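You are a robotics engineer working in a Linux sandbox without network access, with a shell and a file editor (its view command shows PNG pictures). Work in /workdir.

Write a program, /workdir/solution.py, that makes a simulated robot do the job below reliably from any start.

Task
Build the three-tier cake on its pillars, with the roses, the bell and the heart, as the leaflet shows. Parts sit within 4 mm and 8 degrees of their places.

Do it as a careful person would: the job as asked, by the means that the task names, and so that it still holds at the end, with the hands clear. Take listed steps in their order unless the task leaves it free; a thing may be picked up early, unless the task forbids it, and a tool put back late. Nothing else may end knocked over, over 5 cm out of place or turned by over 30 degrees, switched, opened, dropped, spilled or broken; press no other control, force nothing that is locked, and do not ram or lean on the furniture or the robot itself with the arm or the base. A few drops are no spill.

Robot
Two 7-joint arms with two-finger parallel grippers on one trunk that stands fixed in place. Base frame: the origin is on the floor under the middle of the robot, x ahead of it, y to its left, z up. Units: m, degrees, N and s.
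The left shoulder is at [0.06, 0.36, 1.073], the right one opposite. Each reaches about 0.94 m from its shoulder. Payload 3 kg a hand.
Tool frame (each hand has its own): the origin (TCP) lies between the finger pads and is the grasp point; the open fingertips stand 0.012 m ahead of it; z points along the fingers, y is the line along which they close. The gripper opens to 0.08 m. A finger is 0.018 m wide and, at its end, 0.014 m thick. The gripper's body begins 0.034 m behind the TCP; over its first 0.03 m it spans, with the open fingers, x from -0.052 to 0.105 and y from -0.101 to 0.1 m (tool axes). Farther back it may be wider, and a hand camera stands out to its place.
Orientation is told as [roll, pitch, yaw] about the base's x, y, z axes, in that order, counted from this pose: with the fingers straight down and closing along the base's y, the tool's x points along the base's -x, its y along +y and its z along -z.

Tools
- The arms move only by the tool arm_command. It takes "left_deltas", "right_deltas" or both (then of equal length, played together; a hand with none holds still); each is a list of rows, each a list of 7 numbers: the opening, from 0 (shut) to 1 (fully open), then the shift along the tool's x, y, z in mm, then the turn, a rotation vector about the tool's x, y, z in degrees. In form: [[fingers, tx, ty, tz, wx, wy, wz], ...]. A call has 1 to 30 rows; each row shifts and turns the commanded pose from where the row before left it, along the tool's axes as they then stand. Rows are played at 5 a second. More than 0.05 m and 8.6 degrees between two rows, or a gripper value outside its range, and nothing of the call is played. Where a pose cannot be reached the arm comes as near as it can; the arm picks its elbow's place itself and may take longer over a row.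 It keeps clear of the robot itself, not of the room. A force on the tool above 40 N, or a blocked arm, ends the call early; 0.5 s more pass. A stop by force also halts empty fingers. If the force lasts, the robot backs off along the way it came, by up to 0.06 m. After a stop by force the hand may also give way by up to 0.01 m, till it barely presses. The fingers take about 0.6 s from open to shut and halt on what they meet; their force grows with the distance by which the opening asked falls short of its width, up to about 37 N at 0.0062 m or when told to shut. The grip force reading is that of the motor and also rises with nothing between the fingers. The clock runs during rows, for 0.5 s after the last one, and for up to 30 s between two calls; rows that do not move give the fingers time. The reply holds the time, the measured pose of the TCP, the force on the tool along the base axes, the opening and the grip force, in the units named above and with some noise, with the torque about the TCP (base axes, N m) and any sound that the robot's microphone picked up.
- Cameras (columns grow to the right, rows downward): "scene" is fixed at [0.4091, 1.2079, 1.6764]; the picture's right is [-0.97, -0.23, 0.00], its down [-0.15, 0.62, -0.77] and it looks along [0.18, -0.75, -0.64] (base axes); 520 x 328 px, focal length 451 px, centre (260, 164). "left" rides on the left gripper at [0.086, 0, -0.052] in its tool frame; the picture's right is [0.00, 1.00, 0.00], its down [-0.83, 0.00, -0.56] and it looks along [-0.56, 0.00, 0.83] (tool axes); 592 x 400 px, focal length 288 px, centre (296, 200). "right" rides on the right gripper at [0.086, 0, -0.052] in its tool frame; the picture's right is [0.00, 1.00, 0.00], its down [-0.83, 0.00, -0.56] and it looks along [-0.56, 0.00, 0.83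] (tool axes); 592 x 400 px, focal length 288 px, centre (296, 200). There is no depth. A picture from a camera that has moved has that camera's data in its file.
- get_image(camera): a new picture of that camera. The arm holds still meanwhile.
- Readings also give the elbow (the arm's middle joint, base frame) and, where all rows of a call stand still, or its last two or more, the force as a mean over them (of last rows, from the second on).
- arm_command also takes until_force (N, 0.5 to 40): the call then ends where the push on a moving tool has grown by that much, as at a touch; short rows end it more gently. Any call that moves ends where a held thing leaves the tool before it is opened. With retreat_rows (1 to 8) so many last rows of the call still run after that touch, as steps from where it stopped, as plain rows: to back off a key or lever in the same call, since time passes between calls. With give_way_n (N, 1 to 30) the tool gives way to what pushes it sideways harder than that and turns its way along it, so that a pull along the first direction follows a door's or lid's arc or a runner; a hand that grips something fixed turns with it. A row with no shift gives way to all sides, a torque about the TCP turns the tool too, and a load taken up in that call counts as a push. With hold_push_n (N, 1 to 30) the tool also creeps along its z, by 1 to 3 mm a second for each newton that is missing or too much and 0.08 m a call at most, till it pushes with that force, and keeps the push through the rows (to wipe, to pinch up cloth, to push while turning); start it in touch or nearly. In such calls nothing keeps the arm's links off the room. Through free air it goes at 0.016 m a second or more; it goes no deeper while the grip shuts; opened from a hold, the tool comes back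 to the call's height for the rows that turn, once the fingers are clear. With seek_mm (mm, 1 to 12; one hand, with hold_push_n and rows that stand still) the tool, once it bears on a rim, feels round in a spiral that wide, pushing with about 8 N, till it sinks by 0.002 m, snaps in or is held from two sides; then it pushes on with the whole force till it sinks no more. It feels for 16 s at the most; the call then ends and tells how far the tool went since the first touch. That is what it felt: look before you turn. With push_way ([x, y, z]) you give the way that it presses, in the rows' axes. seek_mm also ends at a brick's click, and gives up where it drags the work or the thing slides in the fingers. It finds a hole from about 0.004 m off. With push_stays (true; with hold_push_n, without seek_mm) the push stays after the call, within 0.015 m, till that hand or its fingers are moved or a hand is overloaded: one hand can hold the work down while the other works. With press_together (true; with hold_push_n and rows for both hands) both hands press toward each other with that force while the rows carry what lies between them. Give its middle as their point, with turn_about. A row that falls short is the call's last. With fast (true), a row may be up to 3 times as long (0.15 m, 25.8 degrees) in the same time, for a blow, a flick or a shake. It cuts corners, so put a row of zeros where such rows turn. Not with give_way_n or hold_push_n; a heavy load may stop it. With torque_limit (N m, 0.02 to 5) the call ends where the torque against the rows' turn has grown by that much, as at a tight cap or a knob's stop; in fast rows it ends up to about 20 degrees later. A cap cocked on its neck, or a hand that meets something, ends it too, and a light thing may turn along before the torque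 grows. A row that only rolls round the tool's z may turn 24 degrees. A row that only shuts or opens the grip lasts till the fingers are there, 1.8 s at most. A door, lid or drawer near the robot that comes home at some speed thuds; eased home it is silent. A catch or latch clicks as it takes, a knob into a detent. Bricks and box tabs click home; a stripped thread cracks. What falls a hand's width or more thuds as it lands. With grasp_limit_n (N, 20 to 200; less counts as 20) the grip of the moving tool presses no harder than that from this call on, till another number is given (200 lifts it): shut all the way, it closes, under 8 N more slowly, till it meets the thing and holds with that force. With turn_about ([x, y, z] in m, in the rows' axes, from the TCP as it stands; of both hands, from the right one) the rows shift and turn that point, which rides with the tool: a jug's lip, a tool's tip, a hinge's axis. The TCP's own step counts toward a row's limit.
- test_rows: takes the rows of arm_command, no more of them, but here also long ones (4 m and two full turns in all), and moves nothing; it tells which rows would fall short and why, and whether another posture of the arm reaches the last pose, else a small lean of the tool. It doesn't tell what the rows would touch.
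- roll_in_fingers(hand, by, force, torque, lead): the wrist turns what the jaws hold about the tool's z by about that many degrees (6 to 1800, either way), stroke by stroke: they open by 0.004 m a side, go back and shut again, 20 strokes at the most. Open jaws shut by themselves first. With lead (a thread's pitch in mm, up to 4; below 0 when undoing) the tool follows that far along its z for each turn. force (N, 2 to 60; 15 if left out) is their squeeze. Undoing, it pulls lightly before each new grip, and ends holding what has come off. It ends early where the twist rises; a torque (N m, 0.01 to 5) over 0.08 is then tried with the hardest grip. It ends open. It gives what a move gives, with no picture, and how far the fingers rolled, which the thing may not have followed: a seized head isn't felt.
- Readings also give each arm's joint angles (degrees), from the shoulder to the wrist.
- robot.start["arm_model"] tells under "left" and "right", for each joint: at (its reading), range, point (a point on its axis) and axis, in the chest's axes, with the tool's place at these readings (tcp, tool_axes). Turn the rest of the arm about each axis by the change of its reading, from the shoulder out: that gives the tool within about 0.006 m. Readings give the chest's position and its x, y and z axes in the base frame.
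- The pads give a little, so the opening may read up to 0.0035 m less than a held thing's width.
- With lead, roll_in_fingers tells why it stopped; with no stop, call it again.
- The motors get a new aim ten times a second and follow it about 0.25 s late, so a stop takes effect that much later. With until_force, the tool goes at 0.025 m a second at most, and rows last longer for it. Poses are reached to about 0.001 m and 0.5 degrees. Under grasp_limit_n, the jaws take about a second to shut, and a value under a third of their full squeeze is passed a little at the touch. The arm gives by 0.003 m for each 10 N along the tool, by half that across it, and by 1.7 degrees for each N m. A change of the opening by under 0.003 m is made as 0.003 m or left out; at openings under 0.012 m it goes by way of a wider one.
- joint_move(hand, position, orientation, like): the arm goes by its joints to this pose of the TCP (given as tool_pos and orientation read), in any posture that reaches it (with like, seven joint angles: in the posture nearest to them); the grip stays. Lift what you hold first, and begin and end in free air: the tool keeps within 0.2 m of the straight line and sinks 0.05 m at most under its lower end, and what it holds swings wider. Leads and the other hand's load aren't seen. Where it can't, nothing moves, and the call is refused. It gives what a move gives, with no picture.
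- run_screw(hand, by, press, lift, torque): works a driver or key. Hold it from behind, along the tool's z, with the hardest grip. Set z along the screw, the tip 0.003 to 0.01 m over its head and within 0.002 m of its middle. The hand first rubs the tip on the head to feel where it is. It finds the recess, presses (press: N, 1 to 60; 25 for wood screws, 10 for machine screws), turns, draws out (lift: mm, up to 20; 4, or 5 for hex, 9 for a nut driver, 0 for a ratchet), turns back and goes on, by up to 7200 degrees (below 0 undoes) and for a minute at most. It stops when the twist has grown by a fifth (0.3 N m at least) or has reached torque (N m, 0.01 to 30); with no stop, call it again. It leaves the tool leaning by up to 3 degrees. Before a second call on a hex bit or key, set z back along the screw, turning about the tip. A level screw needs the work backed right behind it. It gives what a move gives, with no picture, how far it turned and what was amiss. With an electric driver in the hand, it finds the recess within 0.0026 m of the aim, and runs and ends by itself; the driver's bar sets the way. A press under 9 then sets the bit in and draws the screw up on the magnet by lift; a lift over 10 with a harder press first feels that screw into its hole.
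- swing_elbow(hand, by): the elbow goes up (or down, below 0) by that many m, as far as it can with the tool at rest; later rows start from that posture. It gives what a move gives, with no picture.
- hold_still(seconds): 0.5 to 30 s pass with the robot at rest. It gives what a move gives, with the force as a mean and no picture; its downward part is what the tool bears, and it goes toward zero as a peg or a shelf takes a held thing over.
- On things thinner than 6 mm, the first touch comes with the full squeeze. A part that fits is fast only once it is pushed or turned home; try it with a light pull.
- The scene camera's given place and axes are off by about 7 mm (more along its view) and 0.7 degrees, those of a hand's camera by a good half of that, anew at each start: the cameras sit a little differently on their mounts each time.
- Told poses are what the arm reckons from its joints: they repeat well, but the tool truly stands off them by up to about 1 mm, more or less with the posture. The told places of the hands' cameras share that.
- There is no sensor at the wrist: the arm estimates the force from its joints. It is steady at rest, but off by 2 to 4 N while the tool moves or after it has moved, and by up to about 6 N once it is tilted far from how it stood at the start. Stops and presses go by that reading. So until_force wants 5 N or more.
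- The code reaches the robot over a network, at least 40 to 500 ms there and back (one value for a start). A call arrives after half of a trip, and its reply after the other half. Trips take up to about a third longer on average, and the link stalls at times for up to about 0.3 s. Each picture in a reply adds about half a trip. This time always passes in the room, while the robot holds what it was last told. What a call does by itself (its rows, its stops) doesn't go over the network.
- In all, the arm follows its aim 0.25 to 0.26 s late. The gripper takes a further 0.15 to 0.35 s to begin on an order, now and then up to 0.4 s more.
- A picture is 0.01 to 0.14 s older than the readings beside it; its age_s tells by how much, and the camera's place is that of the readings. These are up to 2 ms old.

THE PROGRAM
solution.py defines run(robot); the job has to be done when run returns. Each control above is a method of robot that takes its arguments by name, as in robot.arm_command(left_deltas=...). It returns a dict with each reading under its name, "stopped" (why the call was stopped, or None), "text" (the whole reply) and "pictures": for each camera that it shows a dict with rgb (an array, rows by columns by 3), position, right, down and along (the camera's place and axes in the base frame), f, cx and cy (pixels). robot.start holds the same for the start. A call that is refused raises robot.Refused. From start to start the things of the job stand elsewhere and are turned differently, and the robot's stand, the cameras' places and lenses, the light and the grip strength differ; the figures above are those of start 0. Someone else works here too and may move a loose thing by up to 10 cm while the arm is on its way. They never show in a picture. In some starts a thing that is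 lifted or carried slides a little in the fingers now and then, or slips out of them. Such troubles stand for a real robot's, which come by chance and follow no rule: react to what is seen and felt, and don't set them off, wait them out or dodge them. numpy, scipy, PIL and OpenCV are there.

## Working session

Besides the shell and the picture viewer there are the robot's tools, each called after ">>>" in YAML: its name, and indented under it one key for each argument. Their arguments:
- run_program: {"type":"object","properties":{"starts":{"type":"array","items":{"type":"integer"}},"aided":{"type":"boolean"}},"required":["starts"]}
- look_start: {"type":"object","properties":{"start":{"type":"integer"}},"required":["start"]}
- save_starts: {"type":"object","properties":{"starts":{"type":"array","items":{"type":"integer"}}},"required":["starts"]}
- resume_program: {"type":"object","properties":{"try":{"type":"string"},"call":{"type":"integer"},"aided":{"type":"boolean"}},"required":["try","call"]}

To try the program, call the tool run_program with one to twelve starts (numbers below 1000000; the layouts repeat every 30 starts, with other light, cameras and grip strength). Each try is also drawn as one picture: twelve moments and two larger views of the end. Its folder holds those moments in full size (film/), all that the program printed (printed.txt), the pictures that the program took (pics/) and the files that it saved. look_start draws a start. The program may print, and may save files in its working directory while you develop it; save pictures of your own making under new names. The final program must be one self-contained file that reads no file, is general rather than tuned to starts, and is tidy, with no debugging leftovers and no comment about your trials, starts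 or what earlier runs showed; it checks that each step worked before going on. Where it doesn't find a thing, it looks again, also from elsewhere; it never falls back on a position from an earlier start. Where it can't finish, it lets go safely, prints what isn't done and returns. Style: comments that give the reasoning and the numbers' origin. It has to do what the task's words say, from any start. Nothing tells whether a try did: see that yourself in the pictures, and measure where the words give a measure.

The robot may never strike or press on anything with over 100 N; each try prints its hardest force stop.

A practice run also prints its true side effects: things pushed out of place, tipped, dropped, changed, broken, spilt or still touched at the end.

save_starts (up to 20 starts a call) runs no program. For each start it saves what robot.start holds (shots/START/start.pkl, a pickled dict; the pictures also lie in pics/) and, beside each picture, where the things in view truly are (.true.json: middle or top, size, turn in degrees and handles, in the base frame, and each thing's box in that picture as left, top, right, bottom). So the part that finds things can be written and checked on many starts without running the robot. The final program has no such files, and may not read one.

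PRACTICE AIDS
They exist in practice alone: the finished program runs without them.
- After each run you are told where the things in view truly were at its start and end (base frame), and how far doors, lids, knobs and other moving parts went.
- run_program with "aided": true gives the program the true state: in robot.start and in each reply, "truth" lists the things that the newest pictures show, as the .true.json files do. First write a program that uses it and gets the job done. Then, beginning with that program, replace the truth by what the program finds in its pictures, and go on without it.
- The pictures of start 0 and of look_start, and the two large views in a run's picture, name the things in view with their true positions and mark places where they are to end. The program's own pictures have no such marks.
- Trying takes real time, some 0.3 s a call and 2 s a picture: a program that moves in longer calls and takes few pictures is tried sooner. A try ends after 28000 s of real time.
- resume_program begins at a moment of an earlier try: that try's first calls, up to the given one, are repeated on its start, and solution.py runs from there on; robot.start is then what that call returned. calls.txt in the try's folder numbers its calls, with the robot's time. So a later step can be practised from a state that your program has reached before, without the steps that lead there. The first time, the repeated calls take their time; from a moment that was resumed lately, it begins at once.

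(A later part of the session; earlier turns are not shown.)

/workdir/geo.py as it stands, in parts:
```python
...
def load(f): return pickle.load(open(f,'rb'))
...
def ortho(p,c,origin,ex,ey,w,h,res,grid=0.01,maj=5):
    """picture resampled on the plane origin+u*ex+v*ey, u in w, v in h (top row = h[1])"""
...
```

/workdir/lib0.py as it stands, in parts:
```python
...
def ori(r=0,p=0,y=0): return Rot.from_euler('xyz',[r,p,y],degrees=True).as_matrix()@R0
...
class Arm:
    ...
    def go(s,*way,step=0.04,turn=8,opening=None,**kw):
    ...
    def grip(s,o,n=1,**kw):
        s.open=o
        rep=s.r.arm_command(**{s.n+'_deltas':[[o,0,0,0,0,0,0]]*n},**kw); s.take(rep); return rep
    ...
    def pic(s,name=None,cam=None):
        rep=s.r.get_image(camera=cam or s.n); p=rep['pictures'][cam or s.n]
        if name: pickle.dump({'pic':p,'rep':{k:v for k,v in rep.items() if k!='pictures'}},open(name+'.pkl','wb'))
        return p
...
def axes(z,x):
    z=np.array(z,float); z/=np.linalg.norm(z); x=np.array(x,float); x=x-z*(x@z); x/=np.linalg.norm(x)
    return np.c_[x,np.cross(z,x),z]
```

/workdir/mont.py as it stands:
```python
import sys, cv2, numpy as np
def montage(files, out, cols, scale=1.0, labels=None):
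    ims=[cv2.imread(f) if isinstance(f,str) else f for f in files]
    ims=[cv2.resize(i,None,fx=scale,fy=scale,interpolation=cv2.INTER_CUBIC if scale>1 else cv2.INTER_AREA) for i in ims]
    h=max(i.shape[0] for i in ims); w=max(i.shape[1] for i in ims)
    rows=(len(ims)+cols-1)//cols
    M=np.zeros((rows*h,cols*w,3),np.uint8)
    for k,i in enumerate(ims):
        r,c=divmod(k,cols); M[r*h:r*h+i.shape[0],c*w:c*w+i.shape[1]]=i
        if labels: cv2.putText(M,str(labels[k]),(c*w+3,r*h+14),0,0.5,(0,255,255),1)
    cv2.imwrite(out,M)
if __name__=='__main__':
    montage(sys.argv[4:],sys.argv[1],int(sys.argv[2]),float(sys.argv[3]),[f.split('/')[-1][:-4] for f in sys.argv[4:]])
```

>>> run_program:
  starts: [0]

```text
start 0: the program ran to its end; ended at 190 s after 115 calls; force stops 6, the hardest at 56 N; side effects: none; picture: runs/008_start0/film.png
truly, at the start (base frame, m): bottom cake tier middle [0.716, 0.183, 0.773], turned -87.0 degrees; middle cake tier middle [0.647, 0.536, 0.794], turned -89.0 degrees; top cake tier middle [0.783, 0.438, 0.792], turned -89.0 degrees; large sugar rose middle [0.603, -0.013, 0.766], turned -89.0 degrees; small sugar rose middle [0.66, -0.011, 0.764], turned -89.0 degrees; short pillar middle [0.776, -0.008, 0.78], turned -89.0 degrees; long pillar middle [0.836, -0.007, 0.789], turned -89.0 degrees; large sugar rose middle [0.604, -0.075, 0.766], turned -89.0 degrees; small sugar rose middle [0.661, -0.073, 0.764], turned -89.0 degrees; short pillar middle [0.777, -0.07, 0.78], turned -89.0 degrees; long pillar middle [0.837, -0.069, 0.789], turned -89.0 degrees; large sugar rose middle [0.605, -0.137, 0.766], turned -89.0 degrees; small sugar rose middle [0.662, -0.135, 0.764], turned -89.0 degrees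; short pillar middle [0.778, -0.132, 0.78], turned -89.0 degrees; long pillar middle [0.838, -0.131, 0.789], turned -89.0 degrees; large sugar rose middle [0.607, -0.199, 0.766], turned -89.0 degrees
truly, at the end (base frame, m): bottom cake tier middle [0.716, 0.183, 0.773], turned -87.0 degrees; middle cake tier middle [0.647, 0.536, 0.794], turned -89.0 degrees; top cake tier middle [0.783, 0.438, 0.792], turned -89.0 degrees; large sugar rose middle [0.603, -0.012, 0.765], turned -89.0 degrees; small sugar rose middle [0.66, -0.011, 0.764], turned -89.0 degrees; short pillar middle [0.776, -0.009, 0.78], turned -89.0 degrees; long pillar middle [0.836, -0.007, 0.789], turned -89.0 degrees; large sugar rose middle [0.604, -0.074, 0.765], turned -89.0 degrees; small sugar rose middle [0.661, -0.073, 0.764], turned -89.0 degrees; short pillar middle [0.777, -0.071, 0.78], turned -89.0 degrees; long pillar middle [0.837, -0.069, 0.789], turned -89.0 degrees; large sugar rose middle [0.605, -0.137, 0.766], turned -89.0 degrees; small sugar rose middle [0.662, -0.135, 0.764], turned -89.0 degrees; short pillar middle [0.778, -0.133, 0.78], turned -89.0 degrees; long pillar middle [0.838, -0.131, 0.789], turned -89.0 degrees; large sugar rose middle [0.607, -0.198, 0.765], turned -89.0 degrees
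, 64.9, -45.1] None ['stops so far: 6, the hardest at 56 N']
heart [ 0.5992 -0.1093  0.9591] [-0.6  0.1 90.3] F [-0.57, 3.28, -0.41] T [-0.36, 0.17, -0.03] w 0.0 0.9 [-41.8, 47.7, 77.9, 112.4, -52.6, 66.1, -32.4] None ['stops so far: 6, the hardest at 56 N']
STOP stopped in row 9 (right hand): the force on the tool changed by as much as was asked; the 
heart [ 0.7217 -0.1627  0.8268] [-0.3  0.  91.5] F [-0.29, 2.55, 2.53] T [-0.41, 0.12, 0.19] w 0.0 0.8 [-28.3, 64.7, 59.7, 89.1, -61.2, 63.1, -44.5] None ['stops so far: 6, the hardest at 56 N']
short [ 0.777  -0.0713  0.7995] [-0.1 -0.1  1.1] F [-0.4  2.4  2.8] T [-0.49, 0.04, 0.08] w 0.04 0.1 [-2.4, 72.4, 45.4, 58.3, -48.2, 65.8, 38.1] None ['stops so far: 6, the hardest at 56 N']
short [ 0.777  -0.0713  0.7996] [ 0.  -0.1  1.1] F [-0.39, 2.41, 2.76] T [-0.48, 0.05, 0.08] w 0.017 18.7 [-2.5, 72.4, 45.5, 58.3, -48.2, 65.8, 38.1] None ['stops so far: 6, the hardest at 56 N']
short [ 0.7769 -0.0708  0.8599] [ 0.  -0.1  1.1] F [-1.94, 1.21, 0.38] T [-0.12, -0.1, -0.12] w 0.017 18.7 [-3.5, 66.6, 46.7, 60.3, -45.5, 69.5, 37.9] None ['stops so far: 6, the hardest at 56 N']
short [ 0.5999 -0.1104  0.9596] [-0.   0.3 89.9] F [-0.51, 0.13, 0.58] T [-0.22, 0.07, 0.02] w 0.017 18.3 [-41.5, 47.6, 77.6, 111.9, -52.0, 66.8, -32.5] None ['stops so far: 6, the hardest at 56 N']
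short [ 0.7772 -0.0714  0.8001] [ 0.1 -0.2  1.1] F [-0.29, 2.99, 0.27] T [-0.45, 0.09, 0.02] w 0.017 18.7 [-2.6, 72.1, 45.3, 58.7, -48.0, 65.4, 38.2] None ['stops so far: 6, the hardest at 56 N']
long [ 0.8385 -0.1939  0.8148] [ 0.1 -0.2  1.1] F [-1.8  3.6  1.9] T [-0.29, -0.18, 0.02] w 0.04 0.0 [-6.2, 76.7, 44.6, 43.9, -46.0, 71.4, 23.5] None ['stops so far: 6, the hardest at 56 N']
long [ 0.8385 -0.1938  0.8152] [ 0.1 -0.2  1.1] F [-1.67, 3.5, 1.89] T [-0.27, -0.18, 0.01] w 0.02 17.5 [-6.2, 76.7, 44.6, 43.9, -46.0, 71.4, 23.5] None ['stops so far: 6, the hardest at 56 N']
long [ 0.8385 -0.1942  0.8749] [ 0.1 -0.2  1.1] F [-1.59, 1.08, -0.15] T [-0.12, -0.2, 0.0] w 0.02 18.4 [-7.0, 71.1, 45.2, 45.7, -43.9, 75.2, 23.5] None ['stops so far: 6, the hardest at 56 N']
long [ 0.5994 -0.1105  0.96  ] [-0.1  0.2 90. ] F [0.69, 2.63, -0.59] T [-0.46, 0.27, -0.02] w 0.02 18.2 [-41.5, 46.7, 77.2, 112.2, -51.3, 66.0, -32.9] None ['stops so far: 6, the hardest at 56 N']
long [ 0.839  -0.1937  0.8158] [-0.1 -0.1  0.9] F [-3.49, 2.39, 0.69] T [-0.18, -0.17, 0.2] w 0.02 18.0 [-4.5, 76.0, 40.9, 43.0, -42.3, 71.2, 22.7] None ['stops so far: 6, the hardest at 56 N']
```

```bash
cd /workdir; cut -c1-130 runs/008*/printed.txt
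```

```text
L [ 0.6004 -0.0608  0.9719] [ -0.  -56.1 -90. ] F [1.51, 2.74, -2.74] T [-0.2, 0.2, -0.1] w 0.0799 0.1 [26.8, 24.0, 4.2, 109.6, 79
STOP stopped in row 6 (left hand): the force on the tool passed its limit at 40 N (the readings
STOP stopped in row 1 (right hand): the force on the tool changed by as much as was asked; the 
rose [ 0.6102 -0.1152  0.8862] [ 4.5 -0.3 -0.3] F [-1.2  0.8  0.5] T [0.0, -0.03, 0.04] w 0.0481 0.1 [3.8, 24.1, 20.0, 117.6, -6.5
rose [ 0.6106 -0.1153  0.8868] [ 4.1 -0.7 -0.4] F [-0.79, 0.73, 0.66] T [-0.13, 0.1, 0.0] w 0.0 0.1 [4.1, 24.0, 19.7, 117.6, -7.0,
rose [ 0.6049 -0.0805  0.8434] [-0.  -0.1  0.9] F [-0.54, 2.17, -0.57] T [-0.21, -0.02, -0.02] w 0.0 0.2 [11.2, 30.7, 16.3, 113.3,
rose [ 0.6007 -0.1144  0.9661] [-0.4  0.1 89.9] F [-2.88, 2.1, -0.58] T [-0.17, -0.3, -0.06] w 0.0 0.1 [-3.8, 16.5, 29.6, 115.7, -
rose [ 0.6051 -0.0804  0.8163] [0. 0. 1.] F [-0.66, 2.54, 0.75] T [-0.23, 0.16, 0.09] w 0.0 0.0 [11.8, 34.0, 15.5, 112.7, -15.0, 3
STOP stopped in row 3 (right hand): the force on the tool passed its limit at 56 N (the reading
STOP stopped in row 8 (left hand): the force on the tool passed its limit at 49 N (the readings
STOP stopped in row 1 (right hand): the force on the tool changed by as much as was asked (hand
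small [ 0.6684 -0.1228  0.8824] [ 5.6 -1.   0.4] F [-2.3  2.   1.6] T [-0.22, 0.02, 0.04] w 0.04 0.1 [-16.5, 38.3, 40.7, 105.1, -2
small [ 0.6682 -0.1225  0.8831] [ 5.2 -0.8  0.6] F [-0.44, 0.23, 1.45] T [0.0, 0.05, -0.07] w 0.0 18.3 [-16.1, 38.2, 40.5, 104.8, 
STOP stopped in row 7 (left hand): the force on the tool passed its limit at 44 N (the readings
small [ 0.6716 -0.0966  0.8589] [ 8.2 -0.8  0. ] F [-1.54, 3.26, 0.15] T [-0.25, 0.16, 0.05] w 0.0 17.8 [-13.4, 42.5, 39.3, 102.7,
small [ 0.6012 -0.1117  0.9609] [-0.4  2.4 89.6] F [-1.89, 1.8, 0.46] T [-0.25, -0.16, 0.14] w 0.0 18.0 [-29.9, 29.0, 60.2, 113.3,
STOP stopped in row 3 (right hand): the force on the tool changed by as much as was asked (hand
small [ 0.6695 -0.089   0.8361] [ 2.8 -0.9 -0.2] F [0.08, 3.64, -1.34] T [-0.23, 0.26, 0.13] w 0.0 17.5 [-8.6, 44.7, 36.2, 100.0, 
bell [ 0.7188 -0.0422  0.7763] [-0.5  0.   1.1] F [-2.2  3.2  1.7] T [-0.39, 0.01, 0.0] w 0.04 0.1 [-6.6, 69.0, 48.2, 74.3, -54.0,
bell [ 0.7184 -0.0414  0.7762] [-0.3  0.   1.2] F [-2.08, 4.25, 1.67] T [-0.16, 0.08, 0.14] w 0.0244 17.7 [-6.7, 69.0, 48.2, 74.4,
bell [ 0.719  -0.0419  0.8368] [-0.4  0.   1.2] F [-3.23, 1.99, -1.0] T [-0.19, -0.19, -0.1] w 0.0244 17.3 [-8.2, 63.1, 50.3, 76.5
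bell [ 0.6    -0.1102  0.9612] [ 0.2  0.7 90.3] F [-0.23, 1.48, 0.77] T [-0.17, 0.13, 0.05] w 0.0244 17.7 [-41.9, 50.2, 79.5, 111.
bell [ 0.7189 -0.0416  0.7769] [-0.6  0.1  1.4] F [-0.31, 1.9, 2.79] T [-0.14, 0.1, -0.02] w 0.0244 17.6 [-6.4, 68.9, 48.0, 74.1, 
STOP stopped in row 3 (right hand): the force on the tool passed its limit at 40 N (the reading
STOP stopped in row 6 (right hand): the force on the tool passed its limit at 49 N (the reading
STOP stopped in row 2 (right hand): the force on the tool changed by as much as was asked (hand
heart [ 0.7225 -0.0951  0.8858] [-2.4  3.  31.1] F [-0.8  1.3  0.4] T [-0.12, 0.05, 0.2] w 0.0326 0.0 [-15.4, 58.9, 55.6, 79.8, -5
heart [ 0.7222 -0.0936  0.8863] [-2.5  2.8 31.4] F [0.19, 0.16, 0.8] T [-0.16, 0.0, -0.02] w 0.0 0.6 [-15.4, 58.8, 55.6, 79.9, -51
heart [ 0.7218 -0.1632  0.8601] [-0.5 -0.2 91.4] F [-0.07, 4.25, -1.17] T [-0.59, 0.24, 0.0] w 0.0 1.3 [-29.6, 61.9, 61.9, 90.0, -
heart [ 0.5992 -0.1093  0.9591] [-0.6  0.1 90.3] F [-0.57, 3.28, -0.41] T [-0.36, 0.17, -0.03] w 0.0 0.9 [-41.8, 47.7, 77.9, 112.4
STOP stopped in row 9 (right hand): the force on the tool changed by as much as was asked; the 
heart [ 0.7217 -0.1627  0.8268] [-0.3  0.  91.5] F [-0.29, 2.55, 2.53] T [-0.41, 0.12, 0.19] w 0.0 0.8 [-28.3, 64.7, 59.7, 89.1, -
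short [ 0.777  -0.0713  0.7995] [-0.1 -0.1  1.1] F [-0.4  2.4  2.8] T [-0.49, 0.04, 0.08] w 0.04 0.1 [-2.4, 72.4, 45.4, 58.3, -48.
short [ 0.777  -0.0713  0.7996] [ 0.  -0.1  1.1] F [-0.39, 2.41, 2.76] T [-0.48, 0.05, 0.08] w 0.017 18.7 [-2.5, 72.4, 45.5, 58.3,
short [ 0.7769 -0.0708  0.8599] [ 0.  -0.1  1.1] F [-1.94, 1.21, 0.38] T [-0.12, -0.1, -0.12] w 0.017 18.7 [-3.5, 66.6, 46.7, 60.3
short [ 0.5999 -0.1104  0.9596] [-0.   0.3 89.9] F [-0.51, 0.13, 0.58] T [-0.22, 0.07, 0.02] w 0.017 18.3 [-41.5, 47.6, 77.6, 111.
short [ 0.7772 -0.0714  0.8001] [ 0.1 -0.2  1.1] F [-0.29, 2.99, 0.27] T [-0.45, 0.09, 0.02] w 0.017 18.7 [-2.6, 72.1, 45.3, 58.7,
long [ 0.8385 -0.1939  0.8148] [ 0.1 -0.2  1.1] F [-1.8  3.6  1.9] T [-0.29, -0.18, 0.02] w 0.04 0.0 [-6.2, 76.7, 44.6, 43.9, -46.
long [ 0.8385 -0.1938  0.8152] [ 0.1 -0.2  1.1] F [-1.67, 3.5, 1.89] T [-0.27, -0.18, 0.01] w 0.02 17.5 [-6.2, 76.7, 44.6, 43.9, -
long [ 0.8385 -0.1942  0.8749] [ 0.1 -0.2  1.1] F [-1.59, 1.08, -0.15] T [-0.12, -0.2, 0.0] w 0.02 18.4 [-7.0, 71.1, 45.2, 45.7, -
long [ 0.5994 -0.1105  0.96  ] [-0.1  0.2 90. ] F [0.69, 2.63, -0.59] T [-0.46, 0.27, -0.02] w 0.02 18.2 [-41.5, 46.7, 77.2, 112.2
long [ 0.839  -0.1937  0.8158] [-0.1 -0.1  0.9] F [-3.49, 2.39, 0.69] T [-0.18, -0.17, 0.2] w 0.02 18.0 [-4.5, 76.0, 40.9, 43.0, -
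```

```bash
cd /workdir; cat > t2.py <<'E'
from geo import *
from mont import montage
d='runs/008_start0/'
ims=[]
for n in ['bell','short','long']:
    p=load(d+n+'4.pkl')['pic']
    ims.append(ortho(p,np.load('cl0.npy'),[0.6,-0.11,0.96],[-1,0,0],[0,0,1],(-0.03,0.03),(-0.08,0.03),0.00018,0.002))
for n in ['bell','short','long']:
    p=load(d+n+'3.pkl')['pic']
    ims.append(cv2.resize(p['rgb'][::-1,::-1,::-1][0:240,230:360],None,fx=2.55,fy=2.55,interpolation=cv2.INTER_CUBIC))
montage(ims,'v/a.png',6)
E
python3 t2.py
```

```text
(no output)
```

View /workdir/v/a.png

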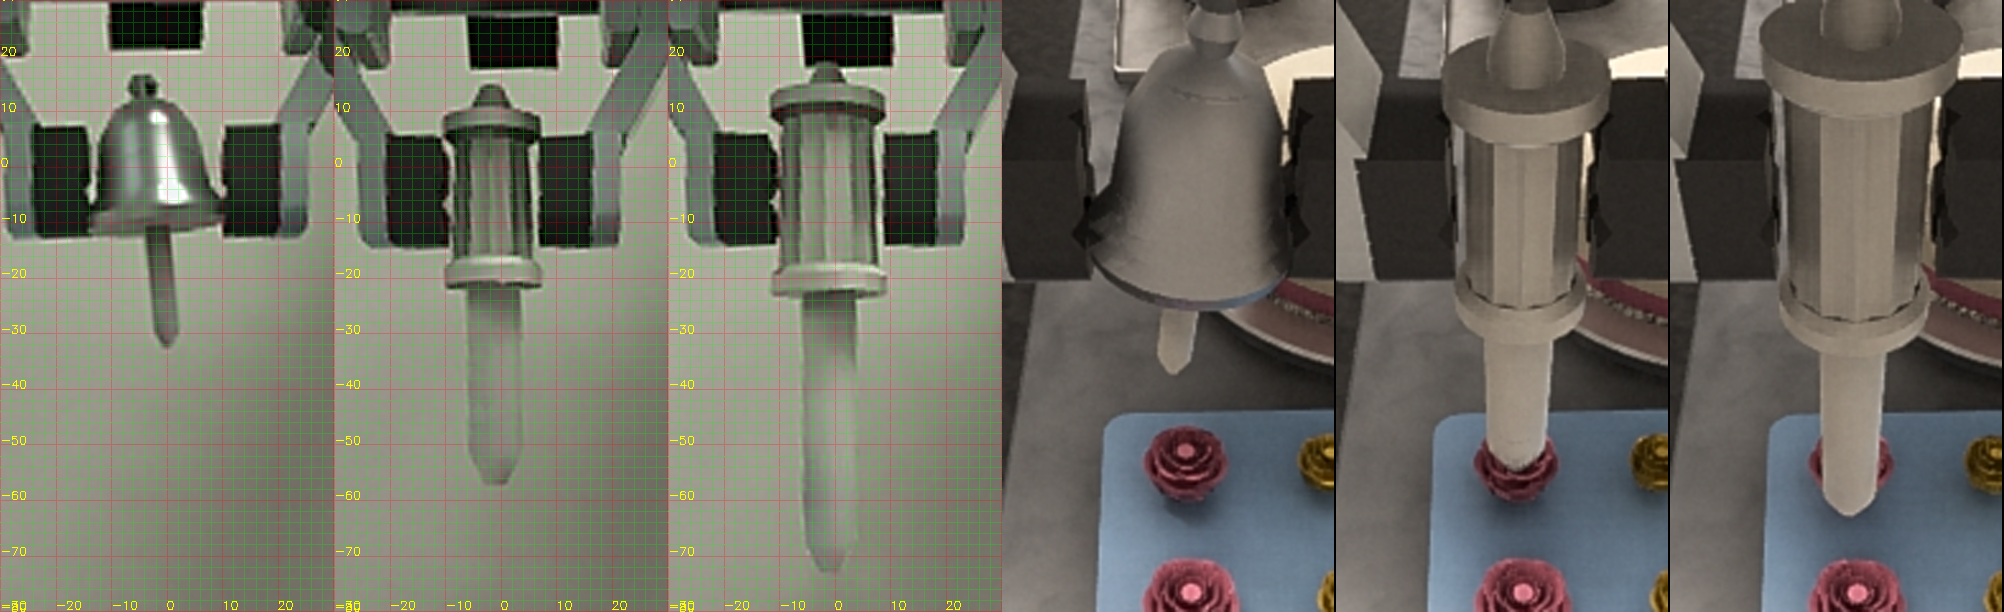

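```bash
cd /workdir; cat > main.py <<'E'
def run(robot):
    L=Arm(robot,'left'); R=Arm(robot,'right')
    last={'T':robot.start['truth']}
    def watch(A,tag,held=None):
        T=A.rep['truth']
        if len(T)!=len(last['T']): print('len',len(T))
        mv=[(i,t['name'][:9],(1000*(np.array(t['centre'])-o['centre'])).round().tolist(),t['yaw']-o['yaw']) for i,(t,o) in enumerate(zip(T,last['T'])) if i!=held and np.linalg.norm(np.array(t['centre'])-o['centre'])>0.003]
        if mv: print('MOVED',tag,A.rep['clock'],len(mv),mv[:3])
        last['T']=T
        return T
    T=last['T']
    for i in (0,1,2):
        for z in (0.95,0.87):
            c=np.array(last['T'][i]['centre']); d=c[:2]-[0.06,0.36]; n=np.linalg.norm(d); xy=c[:2]-d/n*max(0,n-0.77)
            L.go(([*xy,z],ori())); watch(L,f'tier{i} {z}')
        L.go(([*xy,0.95],ori()))
    L.go(([0.5,0.45,1.0],ori())); watch(L,'away')
    for i,z,op in [(11,0.777,0.6),(12,0.776,0.5),(13,0.80,0.5),(7,0.777,0.6)]:
        for zz in (0.95,0.87,0.87):
            t=last['T'][i]; c=t['centre']; Y=ori(0,0,t['yaw']+90)
            R.go(([c[0],c[1],zz],Y),opening=op); watch(R,f'over{i} {zz}')
        R.go(([c[0],c[1],z],Y),until_force=8); watch(R,f'at{i}')
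        R.grip(0,1,grasp_limit_n=20); log=[]
        for P in ([c[0],c[1],z+0.04],[c[0],c[1],0.90],[0.6,0.0,0.92],[0.6,-0.2,0.92],[c[0],c[1],0.90],[c[0],c[1],z+0.04]):
            R.go((P,Y),step=0.02); R.pic() if False else None
            t=watch(R,'carry',i)[i]; log.append(((1000*(np.array(t['centre'])-R.p)).round().astype(int).tolist(),t['tilt'],R.w))
        a=np.array([l[0] for l in log])
        print('carry',i,log if np.ptp(a,axis=0).max()>1 or np.ptp([l[1] for l in log])>1 else log[0])
        R.go(([c[0],c[1],z],Y),until_force=6,step=0.005); R.grip(op); R.go(([c[0],c[1],0.88],Y)); watch(R,'back',i)
E
cat lib0.py main.py > solution.py
```

```text
(no output)
```

>>> run_program:
  starts: [2,3,4,5,6,7]
  aided: true

```text
start 2: the program ran to its end; ended at 124 s after 66 calls; force stops 0; side effects: none; picture: runs/009_start2/film.png
truly, at the start (base frame, m): bottom cake tier middle [0.712, 0.213, 0.773], turned -95.0 degrees; middle cake tier middle [0.757, 0.578, 0.794], turned -96.0 degrees; top cake tier middle [0.881, 0.464, 0.792], turned -96.0 degrees; large sugar rose middle [0.595, 0.002, 0.766], turned -89.0 degrees; small sugar rose middle [0.652, 0.003, 0.764], turned -89.0 degrees; short pillar middle [0.768, 0.005, 0.78], turned -89.0 degrees; long pillar middle [0.828, 0.005, 0.789], turned -89.0 degrees; large sugar rose middle [0.595, -0.06, 0.766], turned -89.0 degrees; small sugar rose middle [0.652, -0.059, 0.764], turned -89.0 degrees; short pillar middle [0.768, -0.057, 0.78], turned -89.0 degrees; long pillar middle [0.828, -0.057, 0.789], turned -89.0 degrees; large sugar rose middle [0.596, -0.122, 0.766], turned -89.0 degrees; small sugar rose middle [0.653, -0.121, 0.764], turned -89.0 degrees; short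 pillar middle [0.769, -0.119, 0.78], turned -89.0 degrees; long pillar middle [0.829, -0.119, 0.789], turned -89.0 degrees; large sugar rose middle [0.597, -0.184, 0.766], turned -89.0 degrees
truly, at the end (base frame, m): bottom cake tier middle [0.712, 0.213, 0.773], turned -95.0 degrees; middle cake tier middle [0.757, 0.578, 0.794], turned -96.0 degrees; top cake tier middle [0.881, 0.464, 0.792], turned -96.0 degrees; large sugar rose middle [0.595, 0.002, 0.766], turned -89.0 degrees; small sugar rose middle [0.652, 0.003, 0.764], turned -89.0 degrees; short pillar middle [0.768, 0.005, 0.78], turned -89.0 degrees; long pillar middle [0.828, 0.005, 0.789], turned -89.0 degrees; large sugar rose middle [0.595, -0.059, 0.766], turned -89.0 degrees; small sugar rose middle [0.652, -0.059, 0.764], turned -89.0 degrees; short pillar middle [0.768, -0.057, 0.78], turned -89.0 degrees; long pillar middle [0.828, -0.057, 0.789], turned -89.0 degrees; large sugar rose middle [0.597, -0.122, 0.765], turned -89.0 degrees; small sugar rose middle [0.654, -0.121, 0.764], turned -89.0 degrees; short pillar middle [0.769, -0.12, 0.78], turned -89.0 degrees; long pillar middle [0.829, -0.119, 0.789], turned -89.0 degrees; large sugar rose middle [0.597, -0.184, 0.766], turned -89.0 degrees
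carry 11 ([0, 0, -11], 1, 0.03)
carry 12 ([0, 0, -12], 1, 0.0218)
carry 13 ([-1, -1, -21], 0, 0.0172)
carry 7 ([-1, 0, -12], 1, 0.03)

start 3: the program ran to its end; ended at 115 s after 66 calls; force stops 0; side effects: none; picture: runs/009_start3/film.png
truly, at the start (base frame, m): bottom cake tier middle [0.759, 0.196, 0.773], turned -88.0 degrees; middle cake tier middle [0.686, 0.544, 0.794], turned -88.0 degrees; top cake tier middle [0.824, 0.448, 0.792], turned -88.0 degrees; large sugar rose middle [0.62, 0.009, 0.766], turned -94.0 degrees; small sugar rose middle [0.677, 0.005, 0.764], turned -94.0 degrees; short pillar middle [0.793, -0.004, 0.78], turned -94.0 degrees; long pillar middle [0.853, -0.008, 0.789], turned -94.0 degrees; large sugar rose middle [0.615, -0.053, 0.766], turned -94.0 degrees; small sugar rose middle [0.672, -0.057, 0.764], turned -94.0 degrees; short pillar middle [0.788, -0.066, 0.78], turned -94.0 degrees; long pillar middle [0.848, -0.07, 0.789], turned -94.0 degrees; large sugar rose middle [0.611, -0.115, 0.766], turned -94.0 degrees; small sugar rose middle [0.668, -0.119, 0.764], turned -94.0 degrees; short pillar middle [0.784, -0.127, 0.78], turned -94.0 degrees; long pillar middle [0.843, -0.132, 0.789], turned -94.0 degrees; large sugar rose middle [0.606, -0.177, 0.766], turned -94.0 degrees
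truly, at the end (base frame, m): bottom cake tier middle [0.759, 0.196, 0.773], turned -88.0 degrees; middle cake tier middle [0.686, 0.544, 0.794], turned -88.0 degrees; top cake tier middle [0.824, 0.448, 0.792], turned -88.0 degrees; large sugar rose middle [0.62, 0.008, 0.766], turned -94.0 degrees; small sugar rose middle [0.677, 0.005, 0.764], turned -94.0 degrees; short pillar middle [0.793, -0.004, 0.78], turned -94.0 degrees; long pillar middle [0.853, -0.008, 0.789], turned -94.0 degrees; large sugar rose middle [0.616, -0.052, 0.766], turned -94.0 degrees; small sugar rose middle [0.672, -0.057, 0.764], turned -94.0 degrees; short pillar middle [0.788, -0.066, 0.78], turned -94.0 degrees; long pillar middle [0.848, -0.07, 0.789], turned -94.0 degrees; large sugar rose middle [0.61, -0.115, 0.766], turned -94.0 degrees; small sugar rose middle [0.667, -0.119, 0.764], turned -94.0 degrees; short pillar middle [0.782, -0.126, 0.78], turned -95.0 degrees; long pillar middle [0.843, -0.132, 0.789], turned -94.0 degrees; large sugar rose middle [0.606, -0.177, 0.766], turned -94.0 degrees
carry 11 ([0, 0, -11], 1, 0.03)
STOP stopped in row 8 (right hand): the force on the tool changed by as much as was asked; the 
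carry 12 ([0, -1, -12], 1, 0.0218)
carry 13 ([0, 0, -21], 1, 0.017)
carry 7 ([-1, 0, -14], 1, 0.0302)

start 4: the program ran to its end; ended at 126 s after 66 calls; force stops 0; side effects: none; picture: runs/009_start4/film.png
truly, at the start (base frame, m): bottom cake tier middle [0.729, 0.196, 0.773], turned -84.0 degrees; middle cake tier middle [0.661, 0.566, 0.794], turned -88.0 degrees; top cake tier middle [0.8, 0.471, 0.792], turned -88.0 degrees; large sugar rose middle [0.592, -0.001, 0.766], turned -91.0 degrees; small sugar rose middle [0.649, -0.002, 0.764], turned -91.0 degrees; short pillar middle [0.765, -0.005, 0.78], turned -91.0 degrees; long pillar middle [0.825, -0.006, 0.789], turned -91.0 degrees; large sugar rose middle [0.591, -0.063, 0.766], turned -91.0 degrees; small sugar rose middle [0.648, -0.064, 0.764], turned -91.0 degrees; short pillar middle [0.764, -0.067, 0.78], turned -91.0 degrees; long pillar middle [0.824, -0.068, 0.789], turned -91.0 degrees; large sugar rose middle [0.589, -0.125, 0.766], turned -91.0 degrees; small sugar rose middle [0.646, -0.126, 0.764], turned -91.0 degrees; short pillar middle [0.762, -0.129, 0.78], turned -91.0 degrees; long pillar middle [0.822, -0.13, 0.789], turned -91.0 degrees; large sugar rose middle [0.588, -0.187, 0.766], turned -91.0 degrees
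truly, at the end (base frame, m): bottom cake tier middle [0.729, 0.196, 0.773], turned -84.0 degrees; middle cake tier middle [0.661, 0.566, 0.794], turned -88.0 degrees; top cake tier middle [0.8, 0.471, 0.792], turned -88.0 degrees; large sugar rose middle [0.593, 0.0, 0.765], turned -91.0 degrees; small sugar rose middle [0.65, -0.001, 0.764], turned -91.0 degrees; short pillar middle [0.766, -0.004, 0.78], turned -91.0 degrees; long pillar middle [0.826, -0.006, 0.789], turned -91.0 degrees; large sugar rose middle [0.591, -0.061, 0.765], turned -91.0 degrees; small sugar rose middle [0.648, -0.063, 0.764], turned -91.0 degrees; short pillar middle [0.764, -0.066, 0.78], turned -91.0 degrees; long pillar middle [0.824, -0.068, 0.789], turned -91.0 degrees; large sugar rose middle [0.589, -0.123, 0.766], turned -92.0 degrees; small sugar rose middle [0.646, -0.124, 0.764], turned -91.0 degrees; short pillar middle [0.761, -0.13, 0.78], turned -91.0 degrees; long pillar middle [0.822, -0.13, 0.789], turned -91.0 degrees; large sugar rose middle [0.588, -0.186, 0.765], turned -91.0 degrees
carry 11 ([0, 1, -11], 2, 0.0299)
carry 12 ([1, 0, -12], 3, 0.0218)
carry 13 ([2, 1, -21], 1, 0.017)
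carry 7 [([1, 1, -13], 4, 0.0303), ([1, 0, -12], 4, 0.0303), ([1, 0, -13], 4, 0.0303), ([1, 0, -13], 5, 0.0303), ([0, 0, -13], 4, 0.0303), ([1, 0, -14], 4, 0.0303)]

start 5: the program ran to its end; ended at 128 s after 66 calls; force stops 0; side effects: none; picture: runs/009_start5/film.png
truly, at the start (base frame, m): bottom cake tier middle [0.746, 0.196, 0.773], turned -96.0 degrees; middle cake tier middle [0.724, 0.6, 0.794], turned -103.0 degrees; top cake tier middle [0.833, 0.472, 0.792], turned -103.0 degrees; large sugar rose middle [0.614, -0.038, 0.766], turned -87.0 degrees; small sugar rose middle [0.671, -0.035, 0.764], turned -87.0 degrees; short pillar middle [0.787, -0.029, 0.78], turned -87.0 degrees; long pillar middle [0.847, -0.026, 0.789], turned -87.0 degrees; large sugar rose middle [0.617, -0.1, 0.766], turned -87.0 degrees; small sugar rose middle [0.674, -0.097, 0.764], turned -87.0 degrees; short pillar middle [0.79, -0.091, 0.78], turned -87.0 degrees; long pillar middle [0.85, -0.088, 0.789], turned -87.0 degrees; large sugar rose middle [0.62, -0.162, 0.766], turned -87.0 degrees; small sugar rose middle [0.677, -0.159, 0.764], turned -87.0 degrees; short pillar middle [0.793, -0.153, 0.78], turned -87.0 degrees; long pillar middle [0.853, -0.15, 0.789], turned -87.0 degrees; large sugar rose middle [0.623, -0.224, 0.766], turned -87.0 degrees
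truly, at the end (base frame, m): bottom cake tier middle [0.746, 0.196, 0.773], turned -96.0 degrees; middle cake tier middle [0.724, 0.6, 0.794], turned -103.0 degrees; top cake tier middle [0.833, 0.472, 0.792], turned -103.0 degrees; large sugar rose middle [0.614, -0.038, 0.766], turned -87.0 degrees; small sugar rose middle [0.671, -0.035, 0.764], turned -87.0 degrees; short pillar middle [0.787, -0.029, 0.78], turned -87.0 degrees; long pillar middle [0.847, -0.026, 0.789], turned -87.0 degrees; large sugar rose middle [0.617, -0.1, 0.766], turned -87.0 degrees; small sugar rose middle [0.674, -0.097, 0.764], turned -87.0 degrees; short pillar middle [0.79, -0.091, 0.78], turned -87.0 degrees; long pillar middle [0.85, -0.088, 0.789], turned -87.0 degrees; large sugar rose middle [0.62, -0.162, 0.766], turned -87.0 degrees; small sugar rose middle [0.678, -0.159, 0.764], turned -87.0 degrees; short pillar middle [0.793, -0.153, 0.78], turned -87.0 degrees; long pillar middle [0.853, -0.15, 0.789], turned -87.0 degrees; large sugar rose middle [0.623, -0.224, 0.766], turned -87.0 degrees
carry 11 ([0, 0, -11], 1, 0.0303)
carry 12 ([0, 0, -12], 1, 0.0216)
carry 13 ([-1, 0, -19], 0, 0.0171)
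carry 7 ([-1, 0, -11], 3, 0.0306)

start 6: the program ran to its end; ended at 131 s after 66 calls; force stops 0; side effects: none; picture: runs/009_start6/film.png
truly, at the start (base frame, m): bottom cake tier middle [0.717, 0.214, 0.773], turned -99.0 degrees; middle cake tier middle [0.755, 0.588, 0.794], turned -94.0 degrees; top cake tier middle [0.883, 0.479, 0.792], turned -94.0 degrees; large sugar rose middle [0.598, -0.015, 0.766], turned -92.0 degrees; small sugar rose middle [0.655, -0.017, 0.764], turned -92.0 degrees; short pillar middle [0.771, -0.02, 0.78], turned -92.0 degrees; long pillar middle [0.831, -0.022, 0.789], turned -92.0 degrees; large sugar rose middle [0.596, -0.077, 0.766], turned -92.0 degrees; small sugar rose middle [0.653, -0.079, 0.764], turned -92.0 degrees; short pillar middle [0.769, -0.082, 0.78], turned -92.0 degrees; long pillar middle [0.829, -0.084, 0.789], turned -92.0 degrees; large sugar rose middle [0.594, -0.139, 0.766], turned -92.0 degrees; small sugar rose middle [0.651, -0.14, 0.764], turned -92.0 degrees; short pillar middle [0.767, -0.144, 0.78], turned -92.0 degrees; long pillar middle [0.827, -0.146, 0.789], turned -92.0 degrees; large sugar rose middle [0.592, -0.201, 0.766], turned -92.0 degrees
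truly, at the end (base frame, m): bottom cake tier middle [0.717, 0.214, 0.773], turned -99.0 degrees; middle cake tier middle [0.755, 0.588, 0.794], turned -94.0 degrees; top cake tier middle [0.883, 0.479, 0.792], turned -94.0 degrees; large sugar rose middle [0.598, -0.015, 0.766], turned -92.0 degrees; small sugar rose middle [0.655, -0.017, 0.764], turned -92.0 degrees; short pillar middle [0.771, -0.02, 0.78], turned -92.0 degrees; long pillar middle [0.831, -0.022, 0.789], turned -92.0 degrees; large sugar rose middle [0.597, -0.077, 0.766], turned -84.0 degrees; small sugar rose middle [0.653, -0.079, 0.764], turned -92.0 degrees; short pillar middle [0.769, -0.082, 0.78], turned -92.0 degrees; long pillar middle [0.829, -0.084, 0.789], turned -92.0 degrees; large sugar rose middle [0.594, -0.138, 0.765], turned -101.0 degrees; small sugar rose middle [0.651, -0.141, 0.764], turned -92.0 degrees; short pillar middle [0.767, -0.145, 0.78], turned -92.0 degrees; long pillar middle [0.827, -0.146, 0.789], turned -92.0 degrees; large sugar rose middle [0.592, -0.201, 0.766], turned -92.0 degrees
carry 11 ([1, 0, -11], 1, 0.03)
carry 12 ([0, 0, -12], 1, 0.0217)
carry 13 ([1, 0, -21], 0, 0.0171)
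carry 7 ([0, 0, -12], 0, 0.03)

start 7: the program ran to its end; ended at 112 s after 66 calls; force stops 0; side effects: none; picture: runs/009_start7/film.png
truly, at the start (base frame, m): bottom cake tier middle [0.727, 0.2, 0.773], turned -99.0 degrees; middle cake tier middle [0.659, 0.594, 0.794], turned -88.0 degrees; top cake tier middle [0.798, 0.5, 0.792], turned -88.0 degrees; large sugar rose middle [0.579, -0.039, 0.766], turned -86.0 degrees; small sugar rose middle [0.636, -0.035, 0.764], turned -86.0 degrees; short pillar middle [0.752, -0.027, 0.78], turned -86.0 degrees; long pillar middle [0.812, -0.023, 0.789], turned -86.0 degrees; large sugar rose middle [0.583, -0.101, 0.766], turned -86.0 degrees; small sugar rose middle [0.64, -0.097, 0.764], turned -86.0 degrees; short pillar middle [0.756, -0.089, 0.78], turned -86.0 degrees; long pillar middle [0.816, -0.085, 0.789], turned -86.0 degrees; large sugar rose middle [0.587, -0.163, 0.766], turned -86.0 degrees; small sugar rose middle [0.645, -0.159, 0.764], turned -86.0 degrees; short pillar middle [0.76, -0.151, 0.78], turned -86.0 degrees; long pillar middle [0.82, -0.147, 0.789], turned -86.0 degrees; large sugar rose middle [0.592, -0.225, 0.766], turned -86.0 degrees
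truly, at the end (base frame, m): bottom cake tier middle [0.727, 0.2, 0.773], turned -99.0 degrees; middle cake tier middle [0.659, 0.594, 0.794], turned -88.0 degrees; top cake tier middle [0.798, 0.5, 0.792], turned -88.0 degrees; large sugar rose middle [0.579, -0.039, 0.766], turned -86.0 degrees; small sugar rose middle [0.636, -0.035, 0.764], turned -86.0 degrees; short pillar middle [0.752, -0.027, 0.78], turned -86.0 degrees; long pillar middle [0.812, -0.023, 0.789], turned -86.0 degrees; large sugar rose middle [0.583, -0.101, 0.766], turned -100.0 degrees; small sugar rose middle [0.64, -0.097, 0.764], turned -86.0 degrees; short pillar middle [0.756, -0.089, 0.78], turned -86.0 degrees; long pillar middle [0.816, -0.085, 0.789], turned -86.0 degrees; large sugar rose middle [0.587, -0.163, 0.766], turned -86.0 degrees; small sugar rose middle [0.645, -0.158, 0.764], turned -86.0 degrees; short pillar middle [0.76, -0.151, 0.78], turned -86.0 degrees; long pillar middle [0.82, -0.147, 0.789], turned -86.0 degrees; large sugar rose middle [0.592, -0.225, 0.766], turned -86.0 degrees
carry 11 ([0, 0, -12], 1, 0.0301)
carry 12 ([-1, 0, -12], 1, 0.0217)
carry 13 ([1, 1, -20], 0, 0.0171)
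carry 7 ([1, 1, -13], 1, 0.0297)
```

```bash
cd /workdir; cat > kin.py <<'E'
import numpy as np,pickle
from scipy.spatial.transform import Rotation as Rot
from scipy.optimize import least_squares
from lib0 import ori,axes
M=pickle.load(open('shots/0/start.pkl','rb'))['arm_model']
CH=np.array([0,0,1.073])
def fk(n,q,pts=False):
    m=M[n]; R=np.eye(3); t=np.zeros(3); P=[]
    for a,p,qi,q0 in zip(m['axis'],m['point'],q,m['at']):
        a=np.array(a);p=np.array(p); P.append(R@p+t+CH)
        Q=Rot.from_rotvec(a/np.linalg.norm(a)*(qi-q0),degrees=True).as_matrix()
        t=t+R@(p-Q@p); R=R@Q
    A=np.array(m['tool_axes']).T
    if pts: return P
    return R@m['tcp']+t+CH,R@A
def ik(n,p,R,q0,w=1e-4,center=0):
    lo,hi=np.array(M[n]['range']).T
    def f(q):
        a,B=fk(n,q); return np.r_[(a-p)*10,Rot.from_matrix(B.T@R).as_rotvec(),w*(q-q0)/57,center*((q-(lo+hi)/2)/((hi-lo)/2))**4]
    r=least_squares(f,np.clip(q0,lo+1,hi-1),bounds=(lo,hi)); return r.x,np.linalg.norm(r.fun[:6])
def sols(n,p,R,k=25):
    lo,hi=np.array(M[n]['range']).T; out=[]; rng=np.random.default_rng(0)
    for i in range(k):
        q,e=ik(n,np.array(p),R,lo+(hi-lo)*rng.uniform(0.15,0.85,7),0,0.01)
        if e<3e-3 and not any(np.abs(q-o).max()<12 for o in out): out.append(q)
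    for q in sorted(out,key=lambda q:-min((q-lo).min(),(hi-q).min())):
        P=fk(n,q,True); print('   ',q.round().astype(int).tolist(),'margin',round(min((q-lo).min(),(hi-q).min())),'elbow',P[3].round(2),'wrist',P[4].round(2))
if __name__=='__main__':
    for s in (1,-1):
        for name,p,z,x in [('pinch',[0.52,0.55,0.776],[1,0,0],[0,s,0]),('mid',[0.65,0.2,0.87],[1,0,0],[0,s,0]),('top',[0.73,0.255,0.95],[0,-1,0],[s,0,0])]:
            print(name,s); sols('left',p,axes(z,x),14)
E
time python3 kin.py
```

```text
pinch 1
    [-95, 62, 43, 139, 120, 61, 63] margin 35 elbow [0.09 0.67 1.17] wrist [0.31 0.59 0.85]
    [57, 92, -46, 144, -143, 95, -203] margin 6 elbow [0.28 0.13 1.01] wrist [0.31 0.47 0.81]
    [164, -44, 164, 145, 152, 101, 96] margin 0 elbow [0.32 0.46 1.25] wrist [0.31 0.54 0.86]
mid 1
    [48, 33, -25, 133, -152, 70, 94] margin 12 elbow [0.24 0.21 1.3 ] wrist [0.44 0.19 0.96]
    [-59, 83, 64, 135, 161, 78, 24] margin 3 elbow [0.29 0.6  1.08] wrist [0.44 0.28 0.91]
    [101, 94, -71, 124, -139, 28, -209] margin 0 elbow [0.08 0.04 1.02] wrist [0.44 0.12 0.91]
top 1
    [-59, 84, 74, 93, 15, 59, -199] margin 10 elbow [0.29 0.59 1.08] wrist [0.65 0.46 0.98]
    [38, 79, -71, 92, 147, 137, -209] margin 0 elbow [0.36 0.23 1.11] wrist [0.65 0.46 0.99]
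pinch -1
    [-92, 60, 41, 139, 122, 64, -116] margin 35 elbow [0.11 0.67 1.18] wrist [0.31 0.59 0.86]
    [77, -71, -132, 138, 117, 52, -122] margin 28 elbow [0.05 0.68 1.13] wrist [0.31 0.6  0.85]
    [50, 84, -46, 145, -150, 100, -30] margin 14 elbow [0.31 0.15 1.05] wrist [0.31 0.47 0.82]
    [-128, -87, 134, 144, -148, 99, -27] margin 12 elbow [0.3  0.15 1.03] wrist [0.31 0.47 0.82]
    [164, -44, 164, 145, 152, 101, -84] margin 0 elbow [0.32 0.46 1.25] wrist [0.31 0.54 0.86]
mid -1
    [-90, -67, 118, 128, -139, 46, -54] margin 25 elbow [0.13 0.05 1.16] wrist [0.44 0.15 0.94]
    [87, 62, -60, 129, -140, 49, -58] margin 24 elbow [0.15 0.07 1.19] wrist [0.44 0.15 0.94]
    [-59, 82, 64, 135, 161, 78, -155] margin 3 elbow [0.29 0.59 1.08] wrist [0.44 0.28 0.91]
top -1
    [-23, 49, 18, 88, 73, 88, -44] margin 50 elbow [0.34 0.45 1.22] wrist [0.67 0.46 1.01]
    [-148, -68, 120, 90, 130, 130, -37] margin 16 elbow [0.36 0.26 1.15] wrist [0.66 0.46 1.  ]
real	0m12.808s
user	0m12.787s
sys	0m0.076s
```

```bash
cd /workdir; cat > t3.py <<'E'
from kin import *
n='left'; lo,hi=np.array(M[n]['range']).T
def pin(yaw,s=-1,pitch=0):
    a=np.radians(yaw); b=np.radians(pitch)
    return axes([np.cos(a)*np.cos(b),np.sin(a)*np.cos(b),-np.sin(b)],[-s*np.sin(a),s*np.cos(a),0])
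def best(p,R,q0):
    def f(q):
        a,B=fk(n,q); m=np.minimum(q-lo,hi-q); return np.r_[(a-p)*30,3*Rot.from_matrix(B.T@R).as_rotvec(),0.05*np.exp(-m/12)]
    r=least_squares(f,np.clip(q0,lo+1,hi-1),bounds=(lo,hi)); q=r.x
    return q,(round(min((q-lo).min(),(hi-q).min())) if np.linalg.norm(r.fun[:6])<0.02 else -1)
for fam,q0 in [('out',[-92,60,41,139,122,64,-116]),('in',[50,84,-46,145,-150,100,-30])]:
    print(fam)
    for y in (0.42,0.5,0.6):
        print(' pinch y',y,[(yaw,best(np.array([0.51,y,0.776]),pin(yaw),q0)[1]) for yaw in (-45,-30,-15,0,15,30,45)])
    for c in ([0.71,0.23],[0.765,0.18]):
        for r,z in ((0.08,0.87),(0.055,0.95)):
            out=[]
            for seq in ((0,-15,-30,-45,-60,-90,-105),(15,30,45,60,75,90)):
                q=q0
                for yaw in seq:
                    R=pin(yaw); q,m=best(np.r_[c,z]-r*R[:,2],R,q); out.append((yaw,m))
            print(' place',c,z,sorted(out))
E
time python3 t3.py
```

```text
out
 pinch y 0.42 [(-45, 39), (-30, 33), (-15, 29), (0, 26), (15, 24), (30, 17), (45, 8)]
 pinch y 0.5 [(-45, 46), (-30, 39), (-15, 34), (0, 30), (15, 27), (30, 20), (45, 13)]
 pinch y 0.6 [(-45, 49), (-30, 49), (-15, 42), (0, 38), (15, 32), (30, 23), (45, 16)]
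 place [0.71, 0.23] 0.87 [(-105, 28), (-90, 43), (-60, 56), (-45, 47), (-30, 32), (-15, 15), (0, 8), (15, 4), (30, 0), (45, -1), (60, -1), (75, -1), (90, -1)]
 place [0.71, 0.23] 0.95 [(-105, 41), (-90, 54), (-60, 53), (-45, 47), (-30, 25), (-15, 5), (0, 1), (15, 0), (30, -1), (45, -1), (60, -1), (75, -1), (90, -1)]
 place [0.765, 0.18] 0.87 [(-105, -1), (-90, 36), (-60, 54), (-45, 47), (-30, 27), (-15, 11), (0, 4), (15, 1), (30, -1), (45, -1), (60, -1), (75, -1), (90, -1)]
 place [0.765, 0.18] 0.95 [(-105, 28), (-90, 46), (-60, 60), (-45, 46), (-30, 19), (-15, 2), (0, 0), (15, -1), (30, -1), (45, -1), (60, -1), (75, -1), (90, -1)]
in
 pinch y 0.42 [(-45, 0), (-30, 8), (-15, 17), (0, 24), (15, 26), (30, 29), (45, 33)]
 pinch y 0.5 [(-45, -1), (-30, 2), (-15, 10), (0, 18), (15, 26), (30, 29), (45, 32)]
 pinch y 0.6 [(-45, -1), (-30, -1), (-15, 3), (0, 11), (15, 17), (30, 25), (45, 35)]
 place [0.71, 0.23] 0.87 [(-105, -1), (-90, -1), (-60, -1), (-45, 2), (-30, 6), (-15, 11), (0, 23), (15, 43), (30, 51), (45, 57), (60, 49), (75, 37), (90, -1)]
 place [0.71, 0.23] 0.95 [(-105, -1), (-90, -1), (-60, -1), (-45, 0), (-30, 0), (-15, 2), (0, 13), (15, 39), (30, 49), (45, 59), (60, 59), (75, 48), (90, 32)]
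 place [0.765, 0.18] 0.87 [(-105, -1), (-90, -1), (-60, -1), (-45, 1), (-30, 4), (-15, 10), (0, 25), (15, 45), (30, 54), (45, 49), (60, 37), (75, -1), (90, -1)]
 place [0.765, 0.18] 0.95 [(-105, -1), (-90, -1), (-60, -1), (-45, -1), (-30, 0), (-15, 1), (0, 17), (15, 44), (30, 60), (45, 58), (60, 48), (75, 30), (90, -1)]
real	0m32.356s
user	0m32.380s
sys	0m0.104s
```

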